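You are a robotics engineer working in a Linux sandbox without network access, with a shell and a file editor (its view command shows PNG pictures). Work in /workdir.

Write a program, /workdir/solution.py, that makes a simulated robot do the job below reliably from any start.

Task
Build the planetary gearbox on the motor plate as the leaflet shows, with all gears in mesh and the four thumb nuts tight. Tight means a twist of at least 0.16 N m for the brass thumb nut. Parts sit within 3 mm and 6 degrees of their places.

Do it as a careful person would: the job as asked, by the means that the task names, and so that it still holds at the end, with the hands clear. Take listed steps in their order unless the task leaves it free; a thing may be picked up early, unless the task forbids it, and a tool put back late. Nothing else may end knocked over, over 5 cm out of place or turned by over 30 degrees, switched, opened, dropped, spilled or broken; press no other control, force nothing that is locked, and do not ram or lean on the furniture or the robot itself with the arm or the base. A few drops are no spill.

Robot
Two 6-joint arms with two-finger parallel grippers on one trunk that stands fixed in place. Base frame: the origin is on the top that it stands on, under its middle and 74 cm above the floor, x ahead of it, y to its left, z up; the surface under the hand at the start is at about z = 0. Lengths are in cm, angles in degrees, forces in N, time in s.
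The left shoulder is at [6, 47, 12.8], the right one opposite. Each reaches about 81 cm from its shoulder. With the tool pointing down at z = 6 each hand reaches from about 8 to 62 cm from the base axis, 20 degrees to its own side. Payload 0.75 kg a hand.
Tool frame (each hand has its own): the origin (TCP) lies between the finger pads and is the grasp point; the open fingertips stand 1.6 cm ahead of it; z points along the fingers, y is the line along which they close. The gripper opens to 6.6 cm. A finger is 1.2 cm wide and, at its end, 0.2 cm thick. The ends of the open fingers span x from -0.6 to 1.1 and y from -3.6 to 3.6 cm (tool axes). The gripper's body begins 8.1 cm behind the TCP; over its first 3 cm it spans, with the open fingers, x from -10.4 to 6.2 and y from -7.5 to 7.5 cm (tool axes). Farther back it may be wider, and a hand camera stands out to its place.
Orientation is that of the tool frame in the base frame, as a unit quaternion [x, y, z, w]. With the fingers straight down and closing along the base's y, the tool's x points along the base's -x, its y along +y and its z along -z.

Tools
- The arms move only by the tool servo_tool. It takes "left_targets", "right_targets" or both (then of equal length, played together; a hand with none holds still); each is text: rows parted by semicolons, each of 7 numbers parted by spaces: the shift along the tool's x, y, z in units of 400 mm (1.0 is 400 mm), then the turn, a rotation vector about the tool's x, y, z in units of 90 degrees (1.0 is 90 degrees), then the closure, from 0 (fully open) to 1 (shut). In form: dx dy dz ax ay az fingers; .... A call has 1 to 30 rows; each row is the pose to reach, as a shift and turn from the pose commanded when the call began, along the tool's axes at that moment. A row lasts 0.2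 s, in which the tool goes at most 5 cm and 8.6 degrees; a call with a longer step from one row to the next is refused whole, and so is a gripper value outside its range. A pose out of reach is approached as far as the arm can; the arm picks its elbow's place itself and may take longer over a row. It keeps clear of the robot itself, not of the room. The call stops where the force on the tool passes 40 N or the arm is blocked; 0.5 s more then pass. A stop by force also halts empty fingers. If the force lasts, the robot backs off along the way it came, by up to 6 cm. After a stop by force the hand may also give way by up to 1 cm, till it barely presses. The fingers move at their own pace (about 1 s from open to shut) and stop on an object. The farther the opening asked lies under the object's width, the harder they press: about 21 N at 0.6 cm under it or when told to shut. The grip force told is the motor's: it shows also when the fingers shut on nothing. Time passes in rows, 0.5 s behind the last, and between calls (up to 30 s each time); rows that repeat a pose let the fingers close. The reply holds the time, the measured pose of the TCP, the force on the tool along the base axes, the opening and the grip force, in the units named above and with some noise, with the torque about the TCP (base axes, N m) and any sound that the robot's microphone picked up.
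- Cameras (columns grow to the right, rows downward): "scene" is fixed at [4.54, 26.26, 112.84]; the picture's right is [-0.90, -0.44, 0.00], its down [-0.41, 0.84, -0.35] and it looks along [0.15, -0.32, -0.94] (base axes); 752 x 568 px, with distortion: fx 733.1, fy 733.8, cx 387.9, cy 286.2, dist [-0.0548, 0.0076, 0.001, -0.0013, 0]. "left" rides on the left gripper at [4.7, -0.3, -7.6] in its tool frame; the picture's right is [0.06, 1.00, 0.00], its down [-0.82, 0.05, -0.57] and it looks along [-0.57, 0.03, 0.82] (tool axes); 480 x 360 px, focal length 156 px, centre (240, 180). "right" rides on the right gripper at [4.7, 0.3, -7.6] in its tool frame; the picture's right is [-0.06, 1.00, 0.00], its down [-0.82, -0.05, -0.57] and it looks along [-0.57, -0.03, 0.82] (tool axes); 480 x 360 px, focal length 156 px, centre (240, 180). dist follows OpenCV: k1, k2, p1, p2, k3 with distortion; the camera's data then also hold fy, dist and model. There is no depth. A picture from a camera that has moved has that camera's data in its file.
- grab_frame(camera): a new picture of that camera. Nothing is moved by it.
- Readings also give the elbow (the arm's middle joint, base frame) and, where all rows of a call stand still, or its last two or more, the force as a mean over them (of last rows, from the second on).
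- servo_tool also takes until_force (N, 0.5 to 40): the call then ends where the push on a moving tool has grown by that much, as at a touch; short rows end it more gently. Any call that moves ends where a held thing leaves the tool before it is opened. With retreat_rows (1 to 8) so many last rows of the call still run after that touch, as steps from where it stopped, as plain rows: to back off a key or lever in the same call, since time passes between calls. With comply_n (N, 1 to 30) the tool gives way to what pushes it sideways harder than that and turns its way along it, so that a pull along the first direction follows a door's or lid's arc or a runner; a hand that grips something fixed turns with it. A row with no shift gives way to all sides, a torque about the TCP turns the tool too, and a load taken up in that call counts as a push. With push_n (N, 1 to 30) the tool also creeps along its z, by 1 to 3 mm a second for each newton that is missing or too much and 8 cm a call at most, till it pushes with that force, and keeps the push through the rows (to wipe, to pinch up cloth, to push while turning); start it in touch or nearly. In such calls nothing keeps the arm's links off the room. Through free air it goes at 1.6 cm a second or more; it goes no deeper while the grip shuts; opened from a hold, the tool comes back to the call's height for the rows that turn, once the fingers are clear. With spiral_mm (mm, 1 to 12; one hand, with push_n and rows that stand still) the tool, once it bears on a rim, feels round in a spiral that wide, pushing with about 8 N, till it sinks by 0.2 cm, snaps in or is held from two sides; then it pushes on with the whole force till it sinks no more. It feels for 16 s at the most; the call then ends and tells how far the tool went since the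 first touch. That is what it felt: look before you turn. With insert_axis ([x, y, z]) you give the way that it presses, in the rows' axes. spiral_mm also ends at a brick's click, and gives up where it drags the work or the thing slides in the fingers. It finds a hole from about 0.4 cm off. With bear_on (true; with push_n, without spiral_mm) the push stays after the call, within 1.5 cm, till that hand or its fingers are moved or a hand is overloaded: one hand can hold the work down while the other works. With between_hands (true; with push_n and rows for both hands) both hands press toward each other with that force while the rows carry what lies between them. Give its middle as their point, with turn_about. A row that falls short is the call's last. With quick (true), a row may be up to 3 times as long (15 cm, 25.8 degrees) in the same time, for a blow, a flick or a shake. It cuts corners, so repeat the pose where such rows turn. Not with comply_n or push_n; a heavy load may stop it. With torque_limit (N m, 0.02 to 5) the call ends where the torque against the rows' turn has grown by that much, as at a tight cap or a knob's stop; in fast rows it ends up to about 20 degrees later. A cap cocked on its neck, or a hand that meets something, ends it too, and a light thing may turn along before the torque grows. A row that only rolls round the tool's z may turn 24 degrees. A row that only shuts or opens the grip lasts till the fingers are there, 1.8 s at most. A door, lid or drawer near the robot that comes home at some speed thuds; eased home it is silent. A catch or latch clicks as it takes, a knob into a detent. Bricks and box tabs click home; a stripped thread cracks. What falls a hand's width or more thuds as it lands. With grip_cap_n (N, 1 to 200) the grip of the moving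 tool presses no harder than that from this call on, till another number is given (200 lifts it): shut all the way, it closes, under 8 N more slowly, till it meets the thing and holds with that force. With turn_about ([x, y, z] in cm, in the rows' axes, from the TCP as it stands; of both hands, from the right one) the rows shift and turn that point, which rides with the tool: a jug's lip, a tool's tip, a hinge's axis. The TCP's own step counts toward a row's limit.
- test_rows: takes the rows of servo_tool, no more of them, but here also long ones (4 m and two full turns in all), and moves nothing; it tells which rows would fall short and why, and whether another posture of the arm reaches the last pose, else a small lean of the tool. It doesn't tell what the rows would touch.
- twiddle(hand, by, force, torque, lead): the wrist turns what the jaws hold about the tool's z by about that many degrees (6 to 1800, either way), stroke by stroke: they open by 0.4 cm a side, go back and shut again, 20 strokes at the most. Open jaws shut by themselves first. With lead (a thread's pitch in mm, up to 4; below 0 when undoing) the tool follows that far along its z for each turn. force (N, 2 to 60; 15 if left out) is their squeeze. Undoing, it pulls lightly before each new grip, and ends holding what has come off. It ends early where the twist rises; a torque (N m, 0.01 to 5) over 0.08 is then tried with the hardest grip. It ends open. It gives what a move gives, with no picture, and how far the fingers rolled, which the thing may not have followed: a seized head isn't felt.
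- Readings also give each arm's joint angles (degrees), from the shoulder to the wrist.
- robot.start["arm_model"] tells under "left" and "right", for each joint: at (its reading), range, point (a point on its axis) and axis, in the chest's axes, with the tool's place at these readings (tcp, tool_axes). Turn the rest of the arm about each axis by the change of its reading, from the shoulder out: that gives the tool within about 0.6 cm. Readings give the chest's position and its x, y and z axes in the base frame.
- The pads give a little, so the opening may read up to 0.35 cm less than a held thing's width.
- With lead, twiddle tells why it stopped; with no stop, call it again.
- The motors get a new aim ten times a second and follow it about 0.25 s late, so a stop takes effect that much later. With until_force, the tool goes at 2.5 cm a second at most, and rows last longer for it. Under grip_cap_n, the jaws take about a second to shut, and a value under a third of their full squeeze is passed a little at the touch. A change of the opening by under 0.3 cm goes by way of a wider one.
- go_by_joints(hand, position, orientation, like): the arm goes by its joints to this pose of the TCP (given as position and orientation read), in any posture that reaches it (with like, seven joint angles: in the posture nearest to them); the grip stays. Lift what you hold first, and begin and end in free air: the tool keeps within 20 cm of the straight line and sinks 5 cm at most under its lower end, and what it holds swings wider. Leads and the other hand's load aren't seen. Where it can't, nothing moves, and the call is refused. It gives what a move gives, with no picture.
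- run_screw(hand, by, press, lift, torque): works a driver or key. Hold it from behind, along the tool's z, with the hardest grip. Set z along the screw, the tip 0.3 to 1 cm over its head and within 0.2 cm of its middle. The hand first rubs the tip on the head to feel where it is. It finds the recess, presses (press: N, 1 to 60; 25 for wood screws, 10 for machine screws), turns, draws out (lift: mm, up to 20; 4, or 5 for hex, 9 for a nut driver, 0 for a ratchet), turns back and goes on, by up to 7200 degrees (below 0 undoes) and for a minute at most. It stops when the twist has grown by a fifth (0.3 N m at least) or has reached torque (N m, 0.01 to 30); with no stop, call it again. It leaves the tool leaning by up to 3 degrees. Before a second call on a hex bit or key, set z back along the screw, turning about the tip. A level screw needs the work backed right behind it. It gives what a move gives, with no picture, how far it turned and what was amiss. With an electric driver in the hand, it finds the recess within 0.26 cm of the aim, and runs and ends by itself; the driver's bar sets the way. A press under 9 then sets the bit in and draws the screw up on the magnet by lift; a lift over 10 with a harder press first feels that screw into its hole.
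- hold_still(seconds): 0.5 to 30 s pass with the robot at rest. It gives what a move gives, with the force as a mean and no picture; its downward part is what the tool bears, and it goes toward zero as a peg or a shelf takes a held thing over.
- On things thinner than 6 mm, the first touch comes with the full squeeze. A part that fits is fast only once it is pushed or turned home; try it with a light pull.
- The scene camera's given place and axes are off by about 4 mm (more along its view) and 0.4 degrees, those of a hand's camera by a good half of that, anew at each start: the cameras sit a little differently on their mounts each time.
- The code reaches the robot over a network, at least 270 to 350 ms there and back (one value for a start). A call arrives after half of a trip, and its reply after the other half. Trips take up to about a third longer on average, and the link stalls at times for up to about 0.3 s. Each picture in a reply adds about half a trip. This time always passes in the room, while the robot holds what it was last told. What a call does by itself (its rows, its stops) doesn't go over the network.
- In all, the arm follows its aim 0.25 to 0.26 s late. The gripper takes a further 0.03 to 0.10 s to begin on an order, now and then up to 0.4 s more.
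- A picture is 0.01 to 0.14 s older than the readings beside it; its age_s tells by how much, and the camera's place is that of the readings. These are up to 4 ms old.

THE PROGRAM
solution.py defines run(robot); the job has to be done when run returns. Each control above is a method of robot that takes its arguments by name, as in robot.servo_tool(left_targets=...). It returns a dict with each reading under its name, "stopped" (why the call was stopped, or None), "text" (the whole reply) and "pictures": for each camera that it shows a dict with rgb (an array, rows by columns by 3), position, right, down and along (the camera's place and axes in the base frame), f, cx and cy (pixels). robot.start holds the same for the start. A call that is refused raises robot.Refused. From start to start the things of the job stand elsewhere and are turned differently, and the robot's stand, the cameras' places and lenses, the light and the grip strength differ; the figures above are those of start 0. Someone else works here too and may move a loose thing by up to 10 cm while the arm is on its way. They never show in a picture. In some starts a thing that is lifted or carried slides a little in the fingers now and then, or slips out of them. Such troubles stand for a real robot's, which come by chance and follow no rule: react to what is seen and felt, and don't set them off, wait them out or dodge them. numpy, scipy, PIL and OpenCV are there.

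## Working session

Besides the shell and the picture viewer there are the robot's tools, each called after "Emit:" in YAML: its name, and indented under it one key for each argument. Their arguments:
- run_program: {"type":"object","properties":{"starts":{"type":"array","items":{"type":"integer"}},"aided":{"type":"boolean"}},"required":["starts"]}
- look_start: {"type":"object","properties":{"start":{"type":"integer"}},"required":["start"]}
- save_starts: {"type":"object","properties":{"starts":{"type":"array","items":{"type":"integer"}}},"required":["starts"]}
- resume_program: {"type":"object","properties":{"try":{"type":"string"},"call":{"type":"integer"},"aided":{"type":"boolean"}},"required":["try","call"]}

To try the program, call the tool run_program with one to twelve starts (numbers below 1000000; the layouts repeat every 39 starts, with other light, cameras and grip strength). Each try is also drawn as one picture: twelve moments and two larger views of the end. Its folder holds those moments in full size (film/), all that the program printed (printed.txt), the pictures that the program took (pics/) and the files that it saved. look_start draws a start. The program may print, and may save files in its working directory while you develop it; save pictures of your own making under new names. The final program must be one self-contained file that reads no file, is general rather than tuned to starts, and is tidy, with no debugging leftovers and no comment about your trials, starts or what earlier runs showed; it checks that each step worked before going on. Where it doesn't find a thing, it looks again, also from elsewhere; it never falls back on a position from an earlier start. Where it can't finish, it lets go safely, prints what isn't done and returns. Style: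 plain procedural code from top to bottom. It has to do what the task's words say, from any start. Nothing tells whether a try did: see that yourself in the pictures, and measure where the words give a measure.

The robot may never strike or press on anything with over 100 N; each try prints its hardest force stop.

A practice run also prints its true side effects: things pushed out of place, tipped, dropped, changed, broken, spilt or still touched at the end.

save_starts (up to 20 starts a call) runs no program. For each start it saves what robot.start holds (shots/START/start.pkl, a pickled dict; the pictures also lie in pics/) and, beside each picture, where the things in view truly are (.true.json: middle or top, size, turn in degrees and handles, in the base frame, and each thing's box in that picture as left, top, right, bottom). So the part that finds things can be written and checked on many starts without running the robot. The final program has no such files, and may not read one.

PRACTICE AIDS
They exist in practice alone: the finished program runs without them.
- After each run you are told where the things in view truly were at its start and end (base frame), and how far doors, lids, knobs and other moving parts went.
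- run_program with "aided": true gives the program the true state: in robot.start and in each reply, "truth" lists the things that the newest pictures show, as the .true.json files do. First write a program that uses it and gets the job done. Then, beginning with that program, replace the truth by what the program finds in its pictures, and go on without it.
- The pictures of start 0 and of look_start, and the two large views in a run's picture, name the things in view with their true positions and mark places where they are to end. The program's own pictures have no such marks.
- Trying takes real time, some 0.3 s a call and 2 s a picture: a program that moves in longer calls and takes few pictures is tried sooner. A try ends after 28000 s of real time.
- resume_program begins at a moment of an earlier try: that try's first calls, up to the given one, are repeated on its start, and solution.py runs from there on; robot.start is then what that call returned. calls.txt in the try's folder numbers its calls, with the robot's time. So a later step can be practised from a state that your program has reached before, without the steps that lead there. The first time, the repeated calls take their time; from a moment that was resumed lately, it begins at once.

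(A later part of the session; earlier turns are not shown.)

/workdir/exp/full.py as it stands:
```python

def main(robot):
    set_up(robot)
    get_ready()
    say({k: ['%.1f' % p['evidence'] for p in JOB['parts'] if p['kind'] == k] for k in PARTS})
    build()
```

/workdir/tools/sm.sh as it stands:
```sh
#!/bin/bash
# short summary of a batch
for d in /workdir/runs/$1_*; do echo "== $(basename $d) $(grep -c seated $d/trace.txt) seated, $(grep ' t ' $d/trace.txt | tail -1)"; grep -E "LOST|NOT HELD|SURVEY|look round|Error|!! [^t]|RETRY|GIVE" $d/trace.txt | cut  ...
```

Emit:
run_program:
  starts: [0,1,2,3,4,6,7,8,9,10,11,15]
  aided: true

```text
start 0: the program ran to its end; ended at 1388 s after 543 calls; force stops 0; side effects: none; picture: runs/020_start0/film.png
truly, at the start (base frame, cm): sun gear middle [7.6, -20.9, 1.7], turned -109.0 degrees; planet bearing middle [49.7, -0.5, 0.6], turned -67.0 degrees; planet gear middle [16.9, 4.8, 1.2], turned -68.0 degrees; pin spacer middle [30.1, -26.7, 1.3], turned -9.0 degrees; planet bearing middle [44.4, -1.0, 0.6], turned 26.0 degrees; planet gear middle [40.8, 7.0, 1.2], turned -8.0 degrees; pin spacer middle [22.3, -1.1, 1.3], turned 153.0 degrees; planet bearing middle [58.1, -35.8, 0.6], turned -2.0 degrees; planet gear middle [32.0, -37.7, 1.2], turned -160.0 degrees; pin spacer middle [20.0, -15.5, 1.3], turned -156.0 degrees; planet bearing middle [49.0, -33.0, 0.6], turned -15.0 degrees; planet gear middle [49.1, -19.0, 1.2], turned -79.0 degrees; pin spacer middle [9.8, -12.2, 1.3], turned 152.0 degrees; ring gear middle [29.0, 16.6, 1.2], turned -91.0 degrees; cross brace middle [45.0, 18.4, 0.5], turned -42.0 degrees; brass thumb nut middle [21.1, -5.3, 0.9], turned -71.0 degrees
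truly, at the end (base frame, cm): sun gear middle [33.5, -5.0, 7.6], turned -105.0 degrees; planet gear middle [36.1, -2.4, 7.1], turned -84.0 degrees; planet gear middle [30.8, -2.3, 7.1], turned 46.0 degrees; planet gear middle [30.9, -7.6, 7.1], turned -126.0 degrees; planet gear middle [36.1, -7.6, 7.1], turned 4.0 degrees; ring gear middle [33.4, -5.1, 7.0], turned -45.0 degrees; cross brace middle [33.5, -5.0, 10.2], turned -135.0 degrees; brass thumb nut middle [36.2, -2.3, 12.2], turned -171.0 degrees; brass thumb nut middle [30.8, -7.7, 12.1], turned -38.0 degrees; brass thumb nut middle [36.2, -7.7, 11.7], turned 165.0 degrees; brass thumb nut middle [30.8, -2.3, 12.2], turned -1.0 degrees; clamp nut middle [27.0, -59.0, 8.4], turned -90.0 degrees; burnt stepper driver middle [23.5, -49.5, 1.2], turned -76.0 degrees; fan guard middle [27.0, -67.0, 6.2], turned -90.0 degrees; cooling fan middle [27.0, -67.0, 5.9], turned -90.0 degrees; teal kit box right lid wing middle [30.7, 59.6, 0.2], turned to 0.0 degrees (shut 90.0, open 0.0)
truly, parts that move: teal kit box lid turns from 90 (shut) to 0 (open) degrees: -0 at the start, -0 to -0 on the way, -0 at the end; teal kit box back wall turns from 90 (shut) to 0 (open) degrees: -0 at the start, -0 to -0 on the way, -0 at the end; teal kit box lid flap turns from 90 (shut) to 0 (open) degrees: 0 at the start, 0 to 0 on the way, 0 at the end; teal kit box right back ear turns from 90 (shut) to 0 (open) degrees: 0 at the start, 0 to 0 on the way, 0 at the end; teal kit box right lid wing turns from 90 (shut) to 0 (open) degrees: 0 at the start, 0 to 0 on the way, 0 at the end; teal kit box right side turns from 90 (shut) to 0 (open) degrees: 0 at the start, 0 to 0 on the way, 0 at the end; teal kit box left lid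 wing turns from 90 (shut) to 0 (open) degrees: 0 at the start, 0 to 0 on the way, 0 at the end

start 1: the program ran to its end; ended at 568 s after 311 calls; force stops 0; side effects: gb spacer is still touched; picture: runs/020_start1/film.png
truly, at the start (base frame, cm): sun gear middle [21.4, -9.9, 1.7], turned -155.0 degrees; planet bearing middle [16.8, -21.9, 0.6], turned -16.0 degrees; planet gear middle [12.1, -5.4, 1.2], turned -129.0 degrees; pin spacer middle [40.5, -13.8, 1.3], turned 67.0 degrees; planet bearing middle [13.7, -34.3, 0.6], turned 51.0 degrees; planet gear middle [33.9, -13.7, 1.2], turned -102.0 degrees; pin spacer middle [50.7, -27.1, 1.3], turned -114.0 degrees; planet bearing middle [33.4, 15.2, 0.6], turned -48.0 degrees; planet gear middle [31.2, -35.8, 1.2], turned 122.0 degrees; pin spacer middle [47.1, -14.7, 1.3], turned 160.0 degrees; planet bearing middle [44.5, -25.8, 0.6], turned -63.0 degrees; planet gear middle [46.6, -3.4, 1.2], turned -66.0 degrees; pin spacer middle [55.4, -28.7, 1.3], turned 81.0 degrees; ring gear middle [17.9, 18.1, 1.2], turned -166.0 degrees; cross brace middle [44.2, 19.2, 0.5], turned 78.0 degrees; brass thumb nut middle [40.3, 32.4, 0.9], turned -24.0 degrees
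truly, at the end (base frame, cm): sun gear middle [33.5, 0.0, 7.6], turned -127.0 degrees; planet gear middle [30.9, 2.6, 7.1], turned -100.0 degrees; pin spacer middle [30.9, -2.6, 8.4], turned 81.0 degrees; planet bearing middle [36.1, 2.6, 6.5], turned 151.0 degrees; planet gear middle [30.9, -2.6, 7.1], turned -110.0 degrees; pin spacer middle [30.8, 2.6, 9.0], turned -94.0 degrees; planet bearing middle [30.8, 2.6, 6.5], turned -39.0 degrees; planet gear middle [36.1, -2.6, 7.1], turned 81.0 degrees; pin spacer middle [36.2, -2.6, 8.4], turned 171.0 degrees; planet gear middle [36.1, 2.6, 7.1], turned -29.0 degrees; pin spacer middle [55.4, -28.7, 1.3], turned 81.0 degrees; ring gear middle [33.5, 0.0, 7.0], turned 171.0 degrees; cross brace middle [44.2, 19.2, 0.5], turned 78.0 degrees; brass thumb nut middle [40.3, 32.4, 0.9], turned -24.0 degrees; brass thumb nut middle [29.4, 36.6, 0.9], turned 120.0 degrees; brass thumb nut middle [20.8, 41.3, 0.9], turned -96.0 degrees
crashed

start 2: the program ran to its end; ended at 1326 s after 434 calls; force stops 0; side effects: none; picture: runs/020_start2/film.png
truly, at the start (base frame, cm): sun gear middle [34.2, -29.5, 1.7], turned 80.0 degrees; planet bearing middle [27.5, -16.0, 0.6], turned -174.0 degrees; planet gear middle [10.2, 0.9, 1.2], turned 71.0 degrees; pin spacer middle [32.7, -20.0, 1.3], turned -85.0 degrees; planet bearing middle [21.1, 0.8, 0.6], turned 140.0 degrees; planet gear middle [47.2, -29.8, 1.2], turned -169.0 degrees; pin spacer middle [21.0, -28.7, 1.3], turned -6.0 degrees; planet bearing middle [12.1, -20.8, 0.6], turned 116.0 degrees; planet gear middle [12.2, -10.7, 1.2], turned 61.0 degrees; pin spacer middle [29.7, -35.8, 1.3], turned -178.0 degrees; planet bearing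 middle [49.1, 6.5, 0.6], turned -75.0 degrees; planet gear middle [42.5, -18.3, 1.2], turned 152.0 degrees; pin spacer middle [14.6, -24.8, 1.3], turned -14.0 degrees; ring gear middle [26.3, 22.9, 1.2], turned -89.0 degrees; cross brace middle [43.5, 16.7, 0.5], turned -178.0 degrees; brass thumb nut middle [59.1, 27.5, 0.9], turned -176.0 degrees
truly, at the end (base frame, cm): sun gear middle [33.5, 0.0, 7.6], turned 141.0 degrees; planet gear middle [30.9, 2.7, 7.1], turned -178.0 degrees; planet gear middle [36.1, 2.6, 7.1], turned -127.0 degrees; planet gear middle [36.1, -2.6, 7.1], turned -38.0 degrees; planet gear middle [30.8, -2.6, 7.1], turned 170.0 degrees; ring gear middle [33.4, 0.1, 7.0], turned -114.0 degrees; cross brace middle [33.5, 0.0, 10.2], turned 135.0 degrees; brass thumb nut middle [36.2, -2.6, 12.3], turned -101.0 degrees; brass thumb nut middle [30.8, 2.7, 11.9], turned 110.0 degrees; brass thumb nut middle [30.8, -2.6, 12.2], turned 22.0 degrees; brass thumb nut middle [36.2, 2.7, 12.2], turned -81.0 degrees; clamp nut middle [27.0, -54.0, 8.4], turned -90.0 degrees; fan guard middle [27.0, -62.0, 6.2], turned -90.0 degrees; cooling fan middle [27.0, -62.0, 5.9], turned -90.0 degrees; burnt stepper driver middle [23.5, -44.5, 1.2], turned -76.0 degrees; fan deck middle [27.0, -62.0, 4.8], turned -90.0 degrees

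start 3: the program ran to its end; ended at 535 s after 296 calls; force stops 0; side effects: gb spacer is still touched; picture: runs/020_start3/film.png
truly, at the start (base frame, cm): sun gear middle [14.5, -9.7, 1.7], turned 154.0 degrees; planet bearing middle [23.4, -40.4, 0.6], turned 128.0 degrees; planet gear middle [19.2, 19.0, 1.2], turned -21.0 degrees; pin spacer middle [21.2, -11.0, 1.3], turned -40.0 degrees; planet bearing middle [57.9, -24.2, 0.6], turned 146.0 degrees; planet gear middle [10.1, 5.3, 1.2], turned -61.0 degrees; pin spacer middle [34.0, -23.1, 1.3], turned 74.0 degrees; planet bearing middle [23.9, -22.4, 0.6], turned -38.0 degrees; planet gear middle [-0.3, -19.2, 1.2], turned 115.0 degrees; pin spacer middle [38.9, -20.9, 1.3], turned -151.0 degrees; planet bearing middle [42.9, -25.0, 0.6], turned 166.0 degrees; planet gear middle [31.7, -16.0, 1.2], turned 92.0 degrees; pin spacer middle [6.7, -21.0, 1.3], turned -4.0 degrees; ring gear middle [24.1, 33.5, 1.2], turned 0.0 degrees; cross brace middle [41.0, 0.1, 0.5], turned -12.0 degrees; brass thumb nut middle [7.1, 33.9, 0.9], turned 50.0 degrees
truly, at the end (base frame, cm): sun gear middle [28.5, 5.0, 7.6], turned 156.0 degrees; planet bearing middle [31.1, 7.6, 6.5], turned -89.0 degrees; planet gear middle [31.1, 2.4, 7.1], turned -11.0 degrees; pin spacer middle [31.2, 2.3, 8.9], turned -50.0 degrees; planet gear middle [31.1, 7.6, 7.1], turned -17.0 degrees; pin spacer middle [25.9, 2.4, 8.4], turned 86.0 degrees; planet gear middle [25.8, 7.6, 7.1], turned 132.0 degrees; pin spacer middle [38.9, -20.9, 1.3], turned -151.0 degrees; planet bearing middle [25.8, 7.6, 6.5], turned -123.0 degrees; planet gear middle [25.8, 2.4, 7.1], turned 80.0 degrees; pin spacer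 middle [6.7, -21.0, 1.3], turned -4.0 degrees; ring gear middle [28.4, 5.0, 7.0], turned -35.0 degrees; cross brace middle [41.0, 0.1, 0.5], turned -12.0 degrees; brass thumb nut middle [7.1, 33.9, 0.9], turned 50.0 degrees; brass thumb nut middle [56.3, 35.0, 0.9], turned 109.0 degrees; brass thumb nut middle [43.1, 40.2, 0.9], turned -158.0 degrees
crashed

start 4: the program ran to its end; ended at 1867 s after 471 calls; force stops 0; side effects: none; picture: runs/020_start4/film.png
truly, at the start (base frame, cm): sun gear middle [30.1, -10.7, 1.7], turned -116.0 degrees; planet bearing middle [21.5, -28.4, 0.6], turned -17.0 degrees; planet gear middle [13.0, -5.2, 1.2], turned -12.0 degrees; pin spacer middle [31.6, -21.4, 1.3], turned -124.0 degrees; planet bearing middle [11.6, -22.2, 0.6], turned -18.0 degrees; planet gear middle [20.2, -14.6, 1.2], turned 135.0 degrees; pin spacer middle [40.0, -8.8, 1.3], turned -18.0 degrees; planet bearing middle [5.8, -28.5, 0.6], turned -101.0 degrees; planet gear middle [42.3, -2.7, 1.2], turned -140.0 degrees; pin spacer middle [34.1, -32.9, 1.3], turned 43.0 degrees; planet bearing middle [39.5, -12.3, 0.6], turned 176.0 degrees; planet gear middle [51.1, -26.1, 1.2], turned 168.0 degrees; pin spacer middle [27.2, -28.4, 1.3], turned 75.0 degrees; ring gear middle [5.0, 16.0, 1.2], turned 113.0 degrees; cross brace middle [36.2, 22.0, 0.5], turned 169.0 degrees; brass thumb nut middle [35.4, 38.6, 0.9], turned 67.0 degrees
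truly, at the end (base frame, cm): sun gear middle [28.5, 5.0, 7.6], turned -56.0 degrees; planet gear middle [31.2, 2.4, 7.1], turned 15.0 degrees; planet gear middle [25.9, 7.6, 7.1], turned 171.0 degrees; planet gear middle [25.9, 2.4, 7.1], turned -138.0 degrees; planet gear middle [31.1, 7.7, 7.1], turned -177.0 degrees; ring gear middle [28.5, 5.1, 7.0], turned 146.0 degrees; cross brace middle [28.5, 5.0, 10.2], turned 135.0 degrees; brass thumb nut middle [25.8, 7.7, 11.5], turned 29.0 degrees; brass thumb nut middle [25.8, 2.3, 11.5], turned 176.0 degrees; brass thumb nut middle [31.2, 2.3, 11.5], turned 12.0 degrees; brass thumb nut middle [31.2, 7.7, 11.5], turned -118.0 degrees; clamp nut middle [22.0, -49.0, 8.4], turned -90.0 degrees; fan guard middle [22.0, -57.0, 6.2], turned -90.0 degrees; cooling fan middle [22.0, -57.0, 5.9], turned -90.0 degrees; fan deck middle [22.0, -57.0, 4.8], turned -90.0 degrees; clamp nut middle [22.0, -65.0, 8.4], turned -90.0 degrees

start 6: the program ran to its end; ended at 1585 s after 546 calls; force stops 0; side effects: none; picture: runs/020_start6/film.png
truly, at the start (base frame, cm): sun gear middle [42.7, -14.7, 1.7], turned 109.0 degrees; planet bearing middle [18.2, 7.2, 0.6], turned 112.0 degrees; planet gear middle [0.0, -16.8, 1.2], turned 83.0 degrees; pin spacer middle [9.0, -16.4, 1.3], turned 144.0 degrees; planet bearing middle [16.6, -3.2, 0.6], turned 174.0 degrees; planet gear middle [19.4, -10.0, 1.2], turned 9.0 degrees; pin spacer middle [17.6, 0.4, 1.3], turned -147.0 degrees; planet bearing middle [40.4, -0.8, 0.6], turned 69.0 degrees; planet gear middle [31.6, -19.1, 1.2], turned -30.0 degrees; pin spacer middle [52.8, -20.5, 1.3], turned 75.0 degrees; planet bearing middle [25.8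, -34.2, 0.6], turned -74.0 degrees; planet gear middle [17.2, -26.1, 1.2], turned 25.0 degrees; pin spacer middle [34.8, -34.6, 1.3], turned 38.0 degrees; ring gear middle [19.2, 22.8, 1.2], turned 92.0 degrees; cross brace middle [36.4, 27.2, 0.5], turned -57.0 degrees; brass thumb nut middle [21.4, 35.4, 0.9], turned 152.0 degrees
truly, at the end (base frame, cm): sun gear middle [28.5, 5.0, 7.6], turned 165.0 degrees; planet gear middle [31.1, 7.6, 7.1], turned 75.0 degrees; pin spacer middle [31.2, 2.3, 8.4], turned 142.0 degrees; planet gear middle [25.8, 7.7, 7.1], turned 46.0 degrees; pin spacer middle [31.1, 7.7, 8.4], turned 163.0 degrees; planet gear middle [25.8, 2.4, 7.1], turned -45.0 degrees; planet gear middle [31.1, 2.3, 7.1], turned 84.0 degrees; ring gear middle [28.4, 5.0, 7.0], turned 82.0 degrees; cross brace middle [28.5, 5.1, 10.2], turned -135.0 degrees; brass thumb nut middle [31.1, 7.7, 11.5], turned 134.0 degrees; brass thumb nut middle [25.8, 7.7, 11.5], turned -58.0 degrees; brass thumb nut middle [31.2, 2.4, 12.1], turned 154.0 degrees; brass thumb nut middle [25.8, 2.4, 12.1], turned 88.0 degrees; clamp nut middle [22.0, -49.0, 8.4], turned -90.0 degrees; fan guard middle [22.0, -57.0, 6.2], turned -90.0 degrees; cooling fan middle [22.0, -57.0, 5.9], turned -90.0 degrees

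start 7: the program ran to its end; ended at 534 s after 302 calls; force stops 0; side effects: gb ring is still touched; picture: runs/020_start7/film.png
truly, at the start (base frame, cm): sun gear middle [27.2, -14.1, 1.7], turned -97.0 degrees; planet bearing middle [43.0, -5.6, 0.6], turned -101.0 degrees; planet gear middle [46.8, 9.2, 1.2], turned -13.0 degrees; pin spacer middle [24.5, -19.1, 1.3], turned 10.0 degrees; planet bearing middle [28.7, 1.3, 0.6], turned 140.0 degrees; planet gear middle [53.5, -15.2, 1.2], turned -29.0 degrees; pin spacer middle [20.8, 3.8, 1.3], turned 177.0 degrees; planet bearing middle [47.4, -3.5, 0.6], turned -129.0 degrees; planet gear middle [40.2, -23.4, 1.2], turned -84.0 degrees; pin spacer middle [22.8, 9.3, 1.3], turned -142.0 degrees; planet bearing middle [16.5, 6.0, 0.6], turned -60.0 degrees; planet gear middle [11.8, -8.8, 1.2], turned 9.0 degrees; pin spacer middle [23.2, -1.5, 1.3], turned -40.0 degrees; ring gear middle [10.0, 20.6, 1.2], turned -137.0 degrees; cross brace middle [41.8, 34.2, 0.5], turned 14.0 degrees; brass thumb nut middle [58.1, 39.4, 0.9], turned -133.0 degrees
truly, at the end (base frame, cm): sun gear middle [33.5, 15.0, 7.6], turned -69.0 degrees; planet gear middle [36.2, 12.3, 7.1], turned -21.0 degrees; pin spacer middle [24.5, -19.1, 1.3], turned 10.0 degrees; planet bearing middle [30.9, 17.6, 6.5], turned 160.0 degrees; planet gear middle [36.2, 17.6, 7.1], turned -10.0 degrees; pin spacer middle [20.8, 3.8, 1.3], turned 177.0 degrees; planet bearing middle [30.9, 12.3, 6.5], turned -65.0 degrees; planet gear middle [31.8, 57.8, 1.2], turned 64.0 degrees; pin spacer middle [22.8, 9.3, 1.3], turned -142.0 degrees; planet gear middle [30.9, 17.6, 7.1], turned 43.0 degrees; pin spacer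 middle [23.2, -1.5, 1.3], turned -40.0 degrees; ring gear middle [33.5, 14.9, 8.0], turned -135.0 degrees; cross brace middle [41.8, 34.2, 0.5], turned 14.0 degrees; brass thumb nut middle [58.1, 39.4, 0.9], turned -133.0 degrees; brass thumb nut middle [21.7, 39.9, 0.9], turned 12.0 degrees; brass thumb nut middle [18.7, 44.8, 0.9], turned 151.0 degrees
crashed

start 8: the program ran to its end; ended at 2003 s after 522 calls; force stops 0; side effects: none; picture: runs/020_start8/film.png
truly, at the start (base frame, cm): sun gear middle [28.6, -16.3, 1.7], turned -12.0 degrees; planet bearing middle [32.6, -25.5, 0.6], turned 52.0 degrees; planet gear middle [39.4, -11.1, 1.2], turned 180.0 degrees; pin spacer middle [41.4, -28.6, 1.3], turned 158.0 degrees; planet bearing middle [38.4, -17.3, 0.6], turned 16.0 degrees; planet gear middle [47.8, 14.4, 1.2], turned 83.0 degrees; pin spacer middle [8.6, -15.9, 1.3], turned 152.0 degrees; planet bearing middle [24.0, -25.0, 0.6], turned 15.0 degrees; planet gear middle [11.8, -27.4, 1.2], turned -27.0 degrees; pin spacer middle [41.6, -35.9, 1.3], turned -115.0 degrees; planet bearing middle [34.0, -17.5, 0.6], turned 112.0 degrees; planet gear middle [47.6, -3.8, 1.2], turned 173.0 degrees; pin spacer middle [49.3, 8.1, 1.3], turned -173.0 degrees; ring gear middle [30.1, 27.8, 1.2], turned -103.0 degrees; cross brace middle [15.4, 5.3, 0.5], turned 177.0 degrees; brass thumb nut middle [16.4, 23.4, 0.9], turned 71.0 degrees
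truly, at the end (base frame, cm): sun gear middle [33.5, 5.0, 7.6], turned 30.0 degrees; planet gear middle [30.8, 2.3, 7.1], turned 167.0 degrees; planet gear middle [30.9, 7.6, 7.1], turned 34.0 degrees; planet gear middle [36.1, 2.3, 7.1], turned -6.0 degrees; planet gear middle [36.2, 7.6, 7.1], turned 102.0 degrees; ring gear middle [33.6, 4.9, 7.0], turned -147.0 degrees; cross brace middle [33.5, 5.0, 10.2], turned 135.0 degrees; brass thumb nut middle [36.2, 7.7, 11.5], turned 77.0 degrees; brass thumb nut middle [30.8, 2.3, 11.5], turned -158.0 degrees; brass thumb nut middle [30.8, 7.7, 11.5], turned -167.0 degrees; brass thumb nut middle [36.2, 2.3, 12.2], turned -153.0 degrees; clamp nut middle [27.0, -49.0, 8.4], turned -90.0 degrees; fan guard middle [27.0, -57.0, 6.2], turned -90.0 degrees; cooling fan middle [27.0, -57.0, 5.9], turned -90.0 degrees; fan deck middle [27.0, -57.0, 4.8], turned -90.0 degrees; clamp nut middle [27.0, -65.0, 8.4], turned -90.0 degrees
truly, parts that move: teal kit box right back ear turns from 90 (shut) to 0 (open) degrees: 0 at the start, 0 to 0 on the way, 0 at the end; teal kit box right lid wing turns from 90 (shut) to 0 (open) degrees: 0 at the start, 0 to 0 on the way, 0 at the end; teal kit box right side turns from 90 (shut) to 0 (open) degrees: 0 at the start, 0 to 0 on the way, 0 at the end; teal kit box lid turns from 90 (shut) to 0 (open) degrees: -0 at the start, -0 to -0 on the way, -0 at the end
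crashed

start 9: the program ran to its end; ended at 1828 s after 536 calls; force stops 0; side effects: none; picture: runs/020_start9/film.png
truly, at the start (base frame, cm): sun gear middle [47.4, -8.3, 1.7], turned -10.0 degrees; planet bearing middle [22.6, -7.7, 0.6], turned 107.0 degrees; planet gear middle [16.4, -12.1, 1.2], turned 117.0 degrees; pin spacer middle [37.5, -24.2, 1.3], turned 134.0 degrees; planet bearing middle [36.6, -38.7, 0.6], turned -54.0 degrees; planet gear middle [5.6, -20.5, 1.2], turned -110.0 degrees; pin spacer middle [15.8, 3.7, 1.3], turned -3.0 degrees; planet bearing middle [47.2, 1.7, 0.6], turned 178.0 degrees; planet gear middle [42.7, -16.2, 1.2], turned -89.0 degrees; pin spacer middle [41.6, -27.0, 1.3], turned 115.0 degrees; planet bearing middle [26.8, -17.0, 0.6], turned 98.0 degrees; planet gear middle [22.5, -29.5, 1.2], turned 121.0 degrees; pin spacer middle [33.4, -14.3, 1.3], turned -68.0 degrees; ring gear middle [17.4, 21.2, 1.2], turned 167.0 degrees; cross brace middle [42.6, 21.6, 0.5], turned -97.0 degrees; brass thumb nut middle [14.8, 37.0, 0.9], turned -46.0 degrees
truly, at the end (base frame, cm): sun gear middle [33.5, 0.0, 7.6], turned 17.0 degrees; planet bearing middle [22.6, -7.7, 0.6], turned 107.0 degrees; planet gear middle [30.8, -2.7, 7.1], turned 93.0 degrees; planet gear middle [30.8, 2.6, 7.1], turned -75.0 degrees; planet gear middle [36.1, 2.7, 7.0], turned -64.0 degrees; planet gear middle [36.1, -2.6, 7.1], turned 64.0 degrees; ring gear middle [33.4, 0.0, 7.0], turned 150.0 degrees; cross brace middle [33.5, 0.0, 10.2], turned -135.0 degrees; brass thumb nut middle [36.2, -2.7, 12.1], turned -25.0 degrees; brass thumb nut middle [30.8, 2.7, 11.7], turned 180.0 degrees; brass thumb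 nut middle [30.8, -2.7, 12.1], turned -17.0 degrees; brass thumb nut middle [36.2, 2.7, 12.1], turned 32.0 degrees; clamp nut middle [27.0, -54.0, 8.4], turned -90.0 degrees; fan guard middle [27.0, -62.0, 6.2], turned -90.0 degrees; cooling fan middle [27.0, -62.0, 5.9], turned -90.0 degrees; burnt stepper driver middle [23.5, -44.5, 1.2], turned -76.0 degrees

start 10: the program ran to its end; ended at 561 s after 326 calls; force stops 0; side effects: gb brace is still touched; picture: runs/020_start10/film.png
truly, at the start (base frame, cm): sun gear middle [40.5, -35.1, 1.7], turned -33.0 degrees; planet bearing middle [14.2, -29.6, 0.6], turned -120.0 degrees; planet gear middle [17.1, -10.8, 1.2], turned -86.0 degrees; pin spacer middle [15.7, -33.7, 1.3], turned -37.0 degrees; planet bearing middle [19.2, -3.2, 0.6], turned -26.0 degrees; planet gear middle [25.8, -46.2, 1.2], turned -175.0 degrees; pin spacer middle [47.1, -38.2, 1.3], turned -157.0 degrees; planet bearing middle [34.2, -44.8, 0.6], turned 106.0 degrees; planet gear middle [39.6, -26.9, 1.2], turned -129.0 degrees; pin spacer middle [31.8, -35.6, 1.3], turned -6.0 degrees; planet bearing middle [23.1, -23.0, 0.6], turned 139.0 degrees; planet gear middle [48.7, -16.9, 1.2], turned 52.0 degrees; pin spacer middle [31.0, -23.2, 1.3], turned -132.0 degrees; ring gear middle [52.5, 24.9, 1.2], turned -173.0 degrees; cross brace middle [35.6, 7.5, 0.5], turned 75.0 degrees; brass thumb nut middle [25.7, 4.4, 0.9], turned -145.0 degrees
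truly, at the end (base frame, cm): sun gear middle [33.5, -10.0, 7.6], turned 38.0 degrees; planet gear middle [30.9, -7.4, 7.1], turned -32.0 degrees; planet bearing middle [36.1, -7.4, 6.5], turned -30.0 degrees; planet gear middle [36.1, -7.4, 7.1], turned -139.0 degrees; planet gear middle [30.8, -12.6, 7.1], turned -122.0 degrees; pin spacer middle [36.1, -12.6, 8.4], turned 11.0 degrees; planet gear middle [36.1, -12.6, 7.1], turned 131.0 degrees; pin spacer middle [30.8, -12.7, 8.4], turned -104.0 degrees; ring gear middle [33.5, -9.8, 7.0], turned 77.0 degrees; cross brace middle [33.5, -10.0, 10.6], turned -45.0 degrees; brass thumb nut middle [25.7, 4.4, 0.9], turned -145.0 degrees; brass thumb nut middle [13.6, 21.9, 0.9], turned 5.0 degrees; brass thumb nut middle [12.5, 28.0, 0.9], turned -133.0 degrees; brass thumb nut middle [48.7, -7.1, 0.9], turned 109.0 degrees; gear motor middle [23.5, 44.0, 0.9], turned -70.0 degrees; teal kit box right lid wing middle [30.7, 54.6, 0.2], turned to 0.0 degrees (shut 90.0, open 0.0)
truly, parts that move: teal kit box right lid wing turns from 90 (shut) to 0 (open) degrees: 0 at the start, 0 to 0 on the way, 0 at the end
crashed

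start 11: the program ran to its end; ended at 1509 s after 469 calls; force stops 0; side effects: none; picture: runs/020_start11/film.png
truly, at the start (base frame, cm): sun gear middle [40.1, 3.4, 1.7], turned 16.0 degrees; planet bearing middle [22.0, -16.4, 0.6], turned 168.0 degrees; planet gear middle [0.5, -14.9, 1.2], turned -137.0 degrees; pin spacer middle [45.6, -27.6, 1.3], turned 110.0 degrees; planet bearing middle [13.8, -29.6, 0.6], turned -136.0 degrees; planet gear middle [14.8, 11.9, 1.2], turned 47.0 degrees; pin spacer middle [47.7, -24.5, 1.3], turned -172.0 degrees; planet bearing middle [6.8, 12.1, 0.6], turned 166.0 degrees; planet gear middle [39.6, -31.9, 1.2], turned -45.0 degrees; pin spacer middle [32.3, -5.1, 1.3], turned 1.0 degrees; planet bearing middle [8.7, -3.3, 0.6], turned -172.0 degrees; planet gear middle [41.1, 16.5, 1.2], turned -108.0 degrees; pin spacer middle [36.8, -1.4, 1.3], turned -112.0 degrees; ring gear middle [29.1, 32.2, 1.2], turned -86.0 degrees; cross brace middle [46.8, 48.9, 0.5], turned 150.0 degrees; brass thumb nut middle [26.1, 53.5, 0.9], turned 78.0 degrees
truly, at the end (base frame, cm): sun gear middle [28.5, 10.0, 7.6], turned -28.0 degrees; planet gear middle [31.1, 12.6, 7.1], turned -115.0 degrees; planet gear middle [31.1, 7.3, 7.1], turned 74.0 degrees; planet gear middle [25.9, 7.4, 7.1], turned -16.0 degrees; planet gear middle [25.8, 12.7, 7.1], turned 175.0 degrees; pin spacer middle [25.8, 12.7, 8.4], turned -125.0 degrees; ring gear middle [28.5, 10.0, 7.0], turned -131.0 degrees; cross brace middle [28.5, 10.0, 10.2], turned 45.0 degrees; brass thumb nut middle [31.2, 12.7, 11.5], turned 3.0 degrees; brass thumb nut middle [31.2, 7.3, 11.9], turned -133.0 degrees; brass thumb nut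 middle [25.8, 7.3, 12.1], turned 49.0 degrees; brass thumb nut middle [25.8, 12.7, 11.5], turned -44.0 degrees; clamp nut middle [22.0, -44.0, 8.4], turned -90.0 degrees; fan guard middle [22.0, -52.0, 6.2], turned -90.0 degrees; cooling fan middle [22.0, -52.0, 5.9], turned -90.0 degrees; clamp nut middle [22.0, -60.0, 8.4], turned -90.0 degrees

start 15: the program ran to its end; ended at 1408 s after 514 calls; force stops 0; side effects: none; picture: runs/020_start15/film.png
truly, at the start (base frame, cm): sun gear middle [40.3, -14.5, 1.7], turned 46.0 degrees; planet bearing middle [47.8, 15.8, 0.6], turned 72.0 degrees; planet gear middle [6.2, 17.1, 1.2], turned 147.0 degrees; pin spacer middle [37.4, -2.1, 1.3], turned 108.0 degrees; planet bearing middle [48.3, 21.3, 0.6], turned -110.0 degrees; planet gear middle [17.7, 23.9, 1.2], turned 33.0 degrees; pin spacer middle [41.7, -1.7, 1.3], turned 142.0 degrees; planet bearing middle [17.3, -6.5, 0.6], turned 27.0 degrees; planet gear middle [17.7, 13.9, 1.2], turned 120.0 degrees; pin spacer middle [39.6, 14.5, 1.3], turned -17.0 degrees; planet bearing middle [45.0, 41.5, 0.6], turned 39.0 degrees; planet gear middle [57.4, -0.3, 1.2], turned 50.0 degrees; pin spacer middle [45.3, 29.2, 1.3], turned -132.0 degrees; ring gear middle [29.5, 51.5, 1.2], turned -78.0 degrees; cross brace middle [38.6, 69.9, 0.5], turned -136.0 degrees; brass thumb nut middle [15.8, 35.4, 0.9], turned -140.0 degrees
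truly, at the end (base frame, cm): sun gear middle [33.5, 30.0, 7.6], turned -176.0 degrees; planet gear middle [36.1, 32.7, 7.1], turned -117.0 degrees; planet gear middle [30.8, 32.6, 7.1], turned 52.0 degrees; planet gear middle [36.1, 27.4, 7.1], turned 152.0 degrees; planet gear middle [30.8, 27.4, 7.1], turned -160.0 degrees; ring gear middle [33.4, 30.1, 7.0], turned -110.0 degrees; cross brace middle [33.5, 30.0, 10.2], turned -135.0 degrees; brass thumb nut middle [36.2, 32.7, 11.5], turned -98.0 degrees; brass thumb nut middle [50.5, 51.9, 0.9], turned 82.0 degrees; brass thumb nut middle [30.8, 32.7, 11.5], turned -35.0 degrees; brass thumb nut middle [13.9, 57.7, 0.9], turned 61.0 degrees; clamp nut middle [27.0, -40.0, 8.4], turned -90.0 degrees; scrap tray middle [27.5, -55.5, 1.5], turned -94.0 degrees; fan guard middle [27.0, -32.0, 6.2], turned -90.0 degrees; cooling fan middle [27.0, -32.0, 5.9], turned -90.0 degrees; fan deck middle [27.0, -32.0, 4.8], turned -90.0 degrees
```

```bash
cd /workdir; tools/sm.sh 020
```

```text
== 020_start0 19 seated,  521 t 1287.4
 369    look round 0 1
 371    look round 100 1
 374    look round -100 1
 446 SURVEY
 484    look round 0 1
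 486    look round 100 1
 489    look round -100 1
== 020_start1 12 seated,  297 t 542.9
    raise RuntimeError('fit failed')
RuntimeError: fit failed
== 020_start10 14 seated,  310 t 531.3
    raise RuntimeError('fit failed')
RuntimeError: fit failed
== 020_start11 19 seated,  444 t 1178.4
 118 !! servo_tool None {'right hand out of reach, approached as far as the arm can': "row 5 (row 5: the arm would meet the robot's body; short by 1.1 cm and 0.0 degrees)
 120 !! servo_tool None {'right hand out of reach, approached as far as the arm can': "row 1 (row 1: the arm would meet the robot's body; short by 0.8 cm and 0.0 degrees)
 122 !! servo_tool None {'right hand out of reach, approached as far as the arm can': "row 1 (row 1: the arm would meet the robot's body; short by 0.8 cm and 0.0 degrees)
 124    NOT HELD 0.0
== 020_start15 17 seated,  508 t 1397.1
 472    look round 0 1
 474    look round 100 1
 477    look round -100 1
== 020_start2 19 seated,  411 t 1261.8
== 020_start3 11 seated,  282 t 514.0
    raise RuntimeError('fit failed')
RuntimeError: fit failed
== 020_start4 19 seated,  448 t 1597.0
 189    NOT HELD 0.0
== 020_start6 19 seated,  525 t 1418.4
 107 !! servo_tool stopped in row 7 (right hand): the held thing left the tool; the commanded pose is now the measured one {}
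 107 LOST bearing [38.78 -1.96 16.03] 0.0
 131    look round 0 1
 133    look round 100 1
 136    look round -100 1
 154 SURVEY
 520    look round 0 1
== 020_start7 9 seated,  287 t 508.9
 246 !! servo_tool None {'heard': 'thud'}
 285    look round 0 1
 287    look round 100 0
    raise RuntimeError('fit failed')
RuntimeError: fit failed
== 020_start8 18 seated,  522 t 2002.3
 450 LOST nut [30.53  1.92 13.3 ] 6.59
 454    look round 0 1
 456    look round 100 1
 459    look round -100 1
 459 SURVEY
 491 SURVEY
 522 SURVEY
== 020_start9 18 seated,  506 t 1465.8
  64    look round 0 0
```

```bash
cd /workdir; ls; wc -l src/*.py exp/full.py; cat mk.sh; cat tools/sm.sh; ls runs | tail -20
```

```text
__pycache__
cal2.pkl
exp
kin.pkl
kin2.pkl
mk.sh
pics
plates.pkl
runs
shots
sight.pkl
solution.py
src
start0
tools
view
  189 src/a_base.py
  151 src/b_move.py
  171 src/c_sight.py
   97 src/d_parts.py
   44 src/devlib.py
  170 src/e_survey.py
  168 src/f_plan.py
  101 src/g_start.py
  259 src/h_job.py
   46 src/z_dev.py
    6 exp/full.py
 1402 total
#!/bin/bash
cd /workdir; cat src/[a-y]_*.py "$@" src/z_dev.py > solution.py; python -m py_compile solution.py
#!/bin/bash
# short summary of a batch
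for d in /workdir/runs/$1_*; do echo "== $(basename $d) $(grep -c seated $d/trace.txt) seated, $(grep ' t ' $d/trace.txt | tail -1)"; grep -E "LOST|NOT HELD|SURVEY|look round|Error|!! [^t]|RETRY|GIVE" $d/trace.txt | cut -c1-${2:-170} | head -${3:-7}; done
018_start15
018_start22
018_start29
018_start33
018_start5
019_start12
019_start33
019_start5
020_start0
020_start1
020_start10
020_start11
020_start15
020_start2
020_start3
020_start4
020_start6
020_start7
020_start8
020_start9
```

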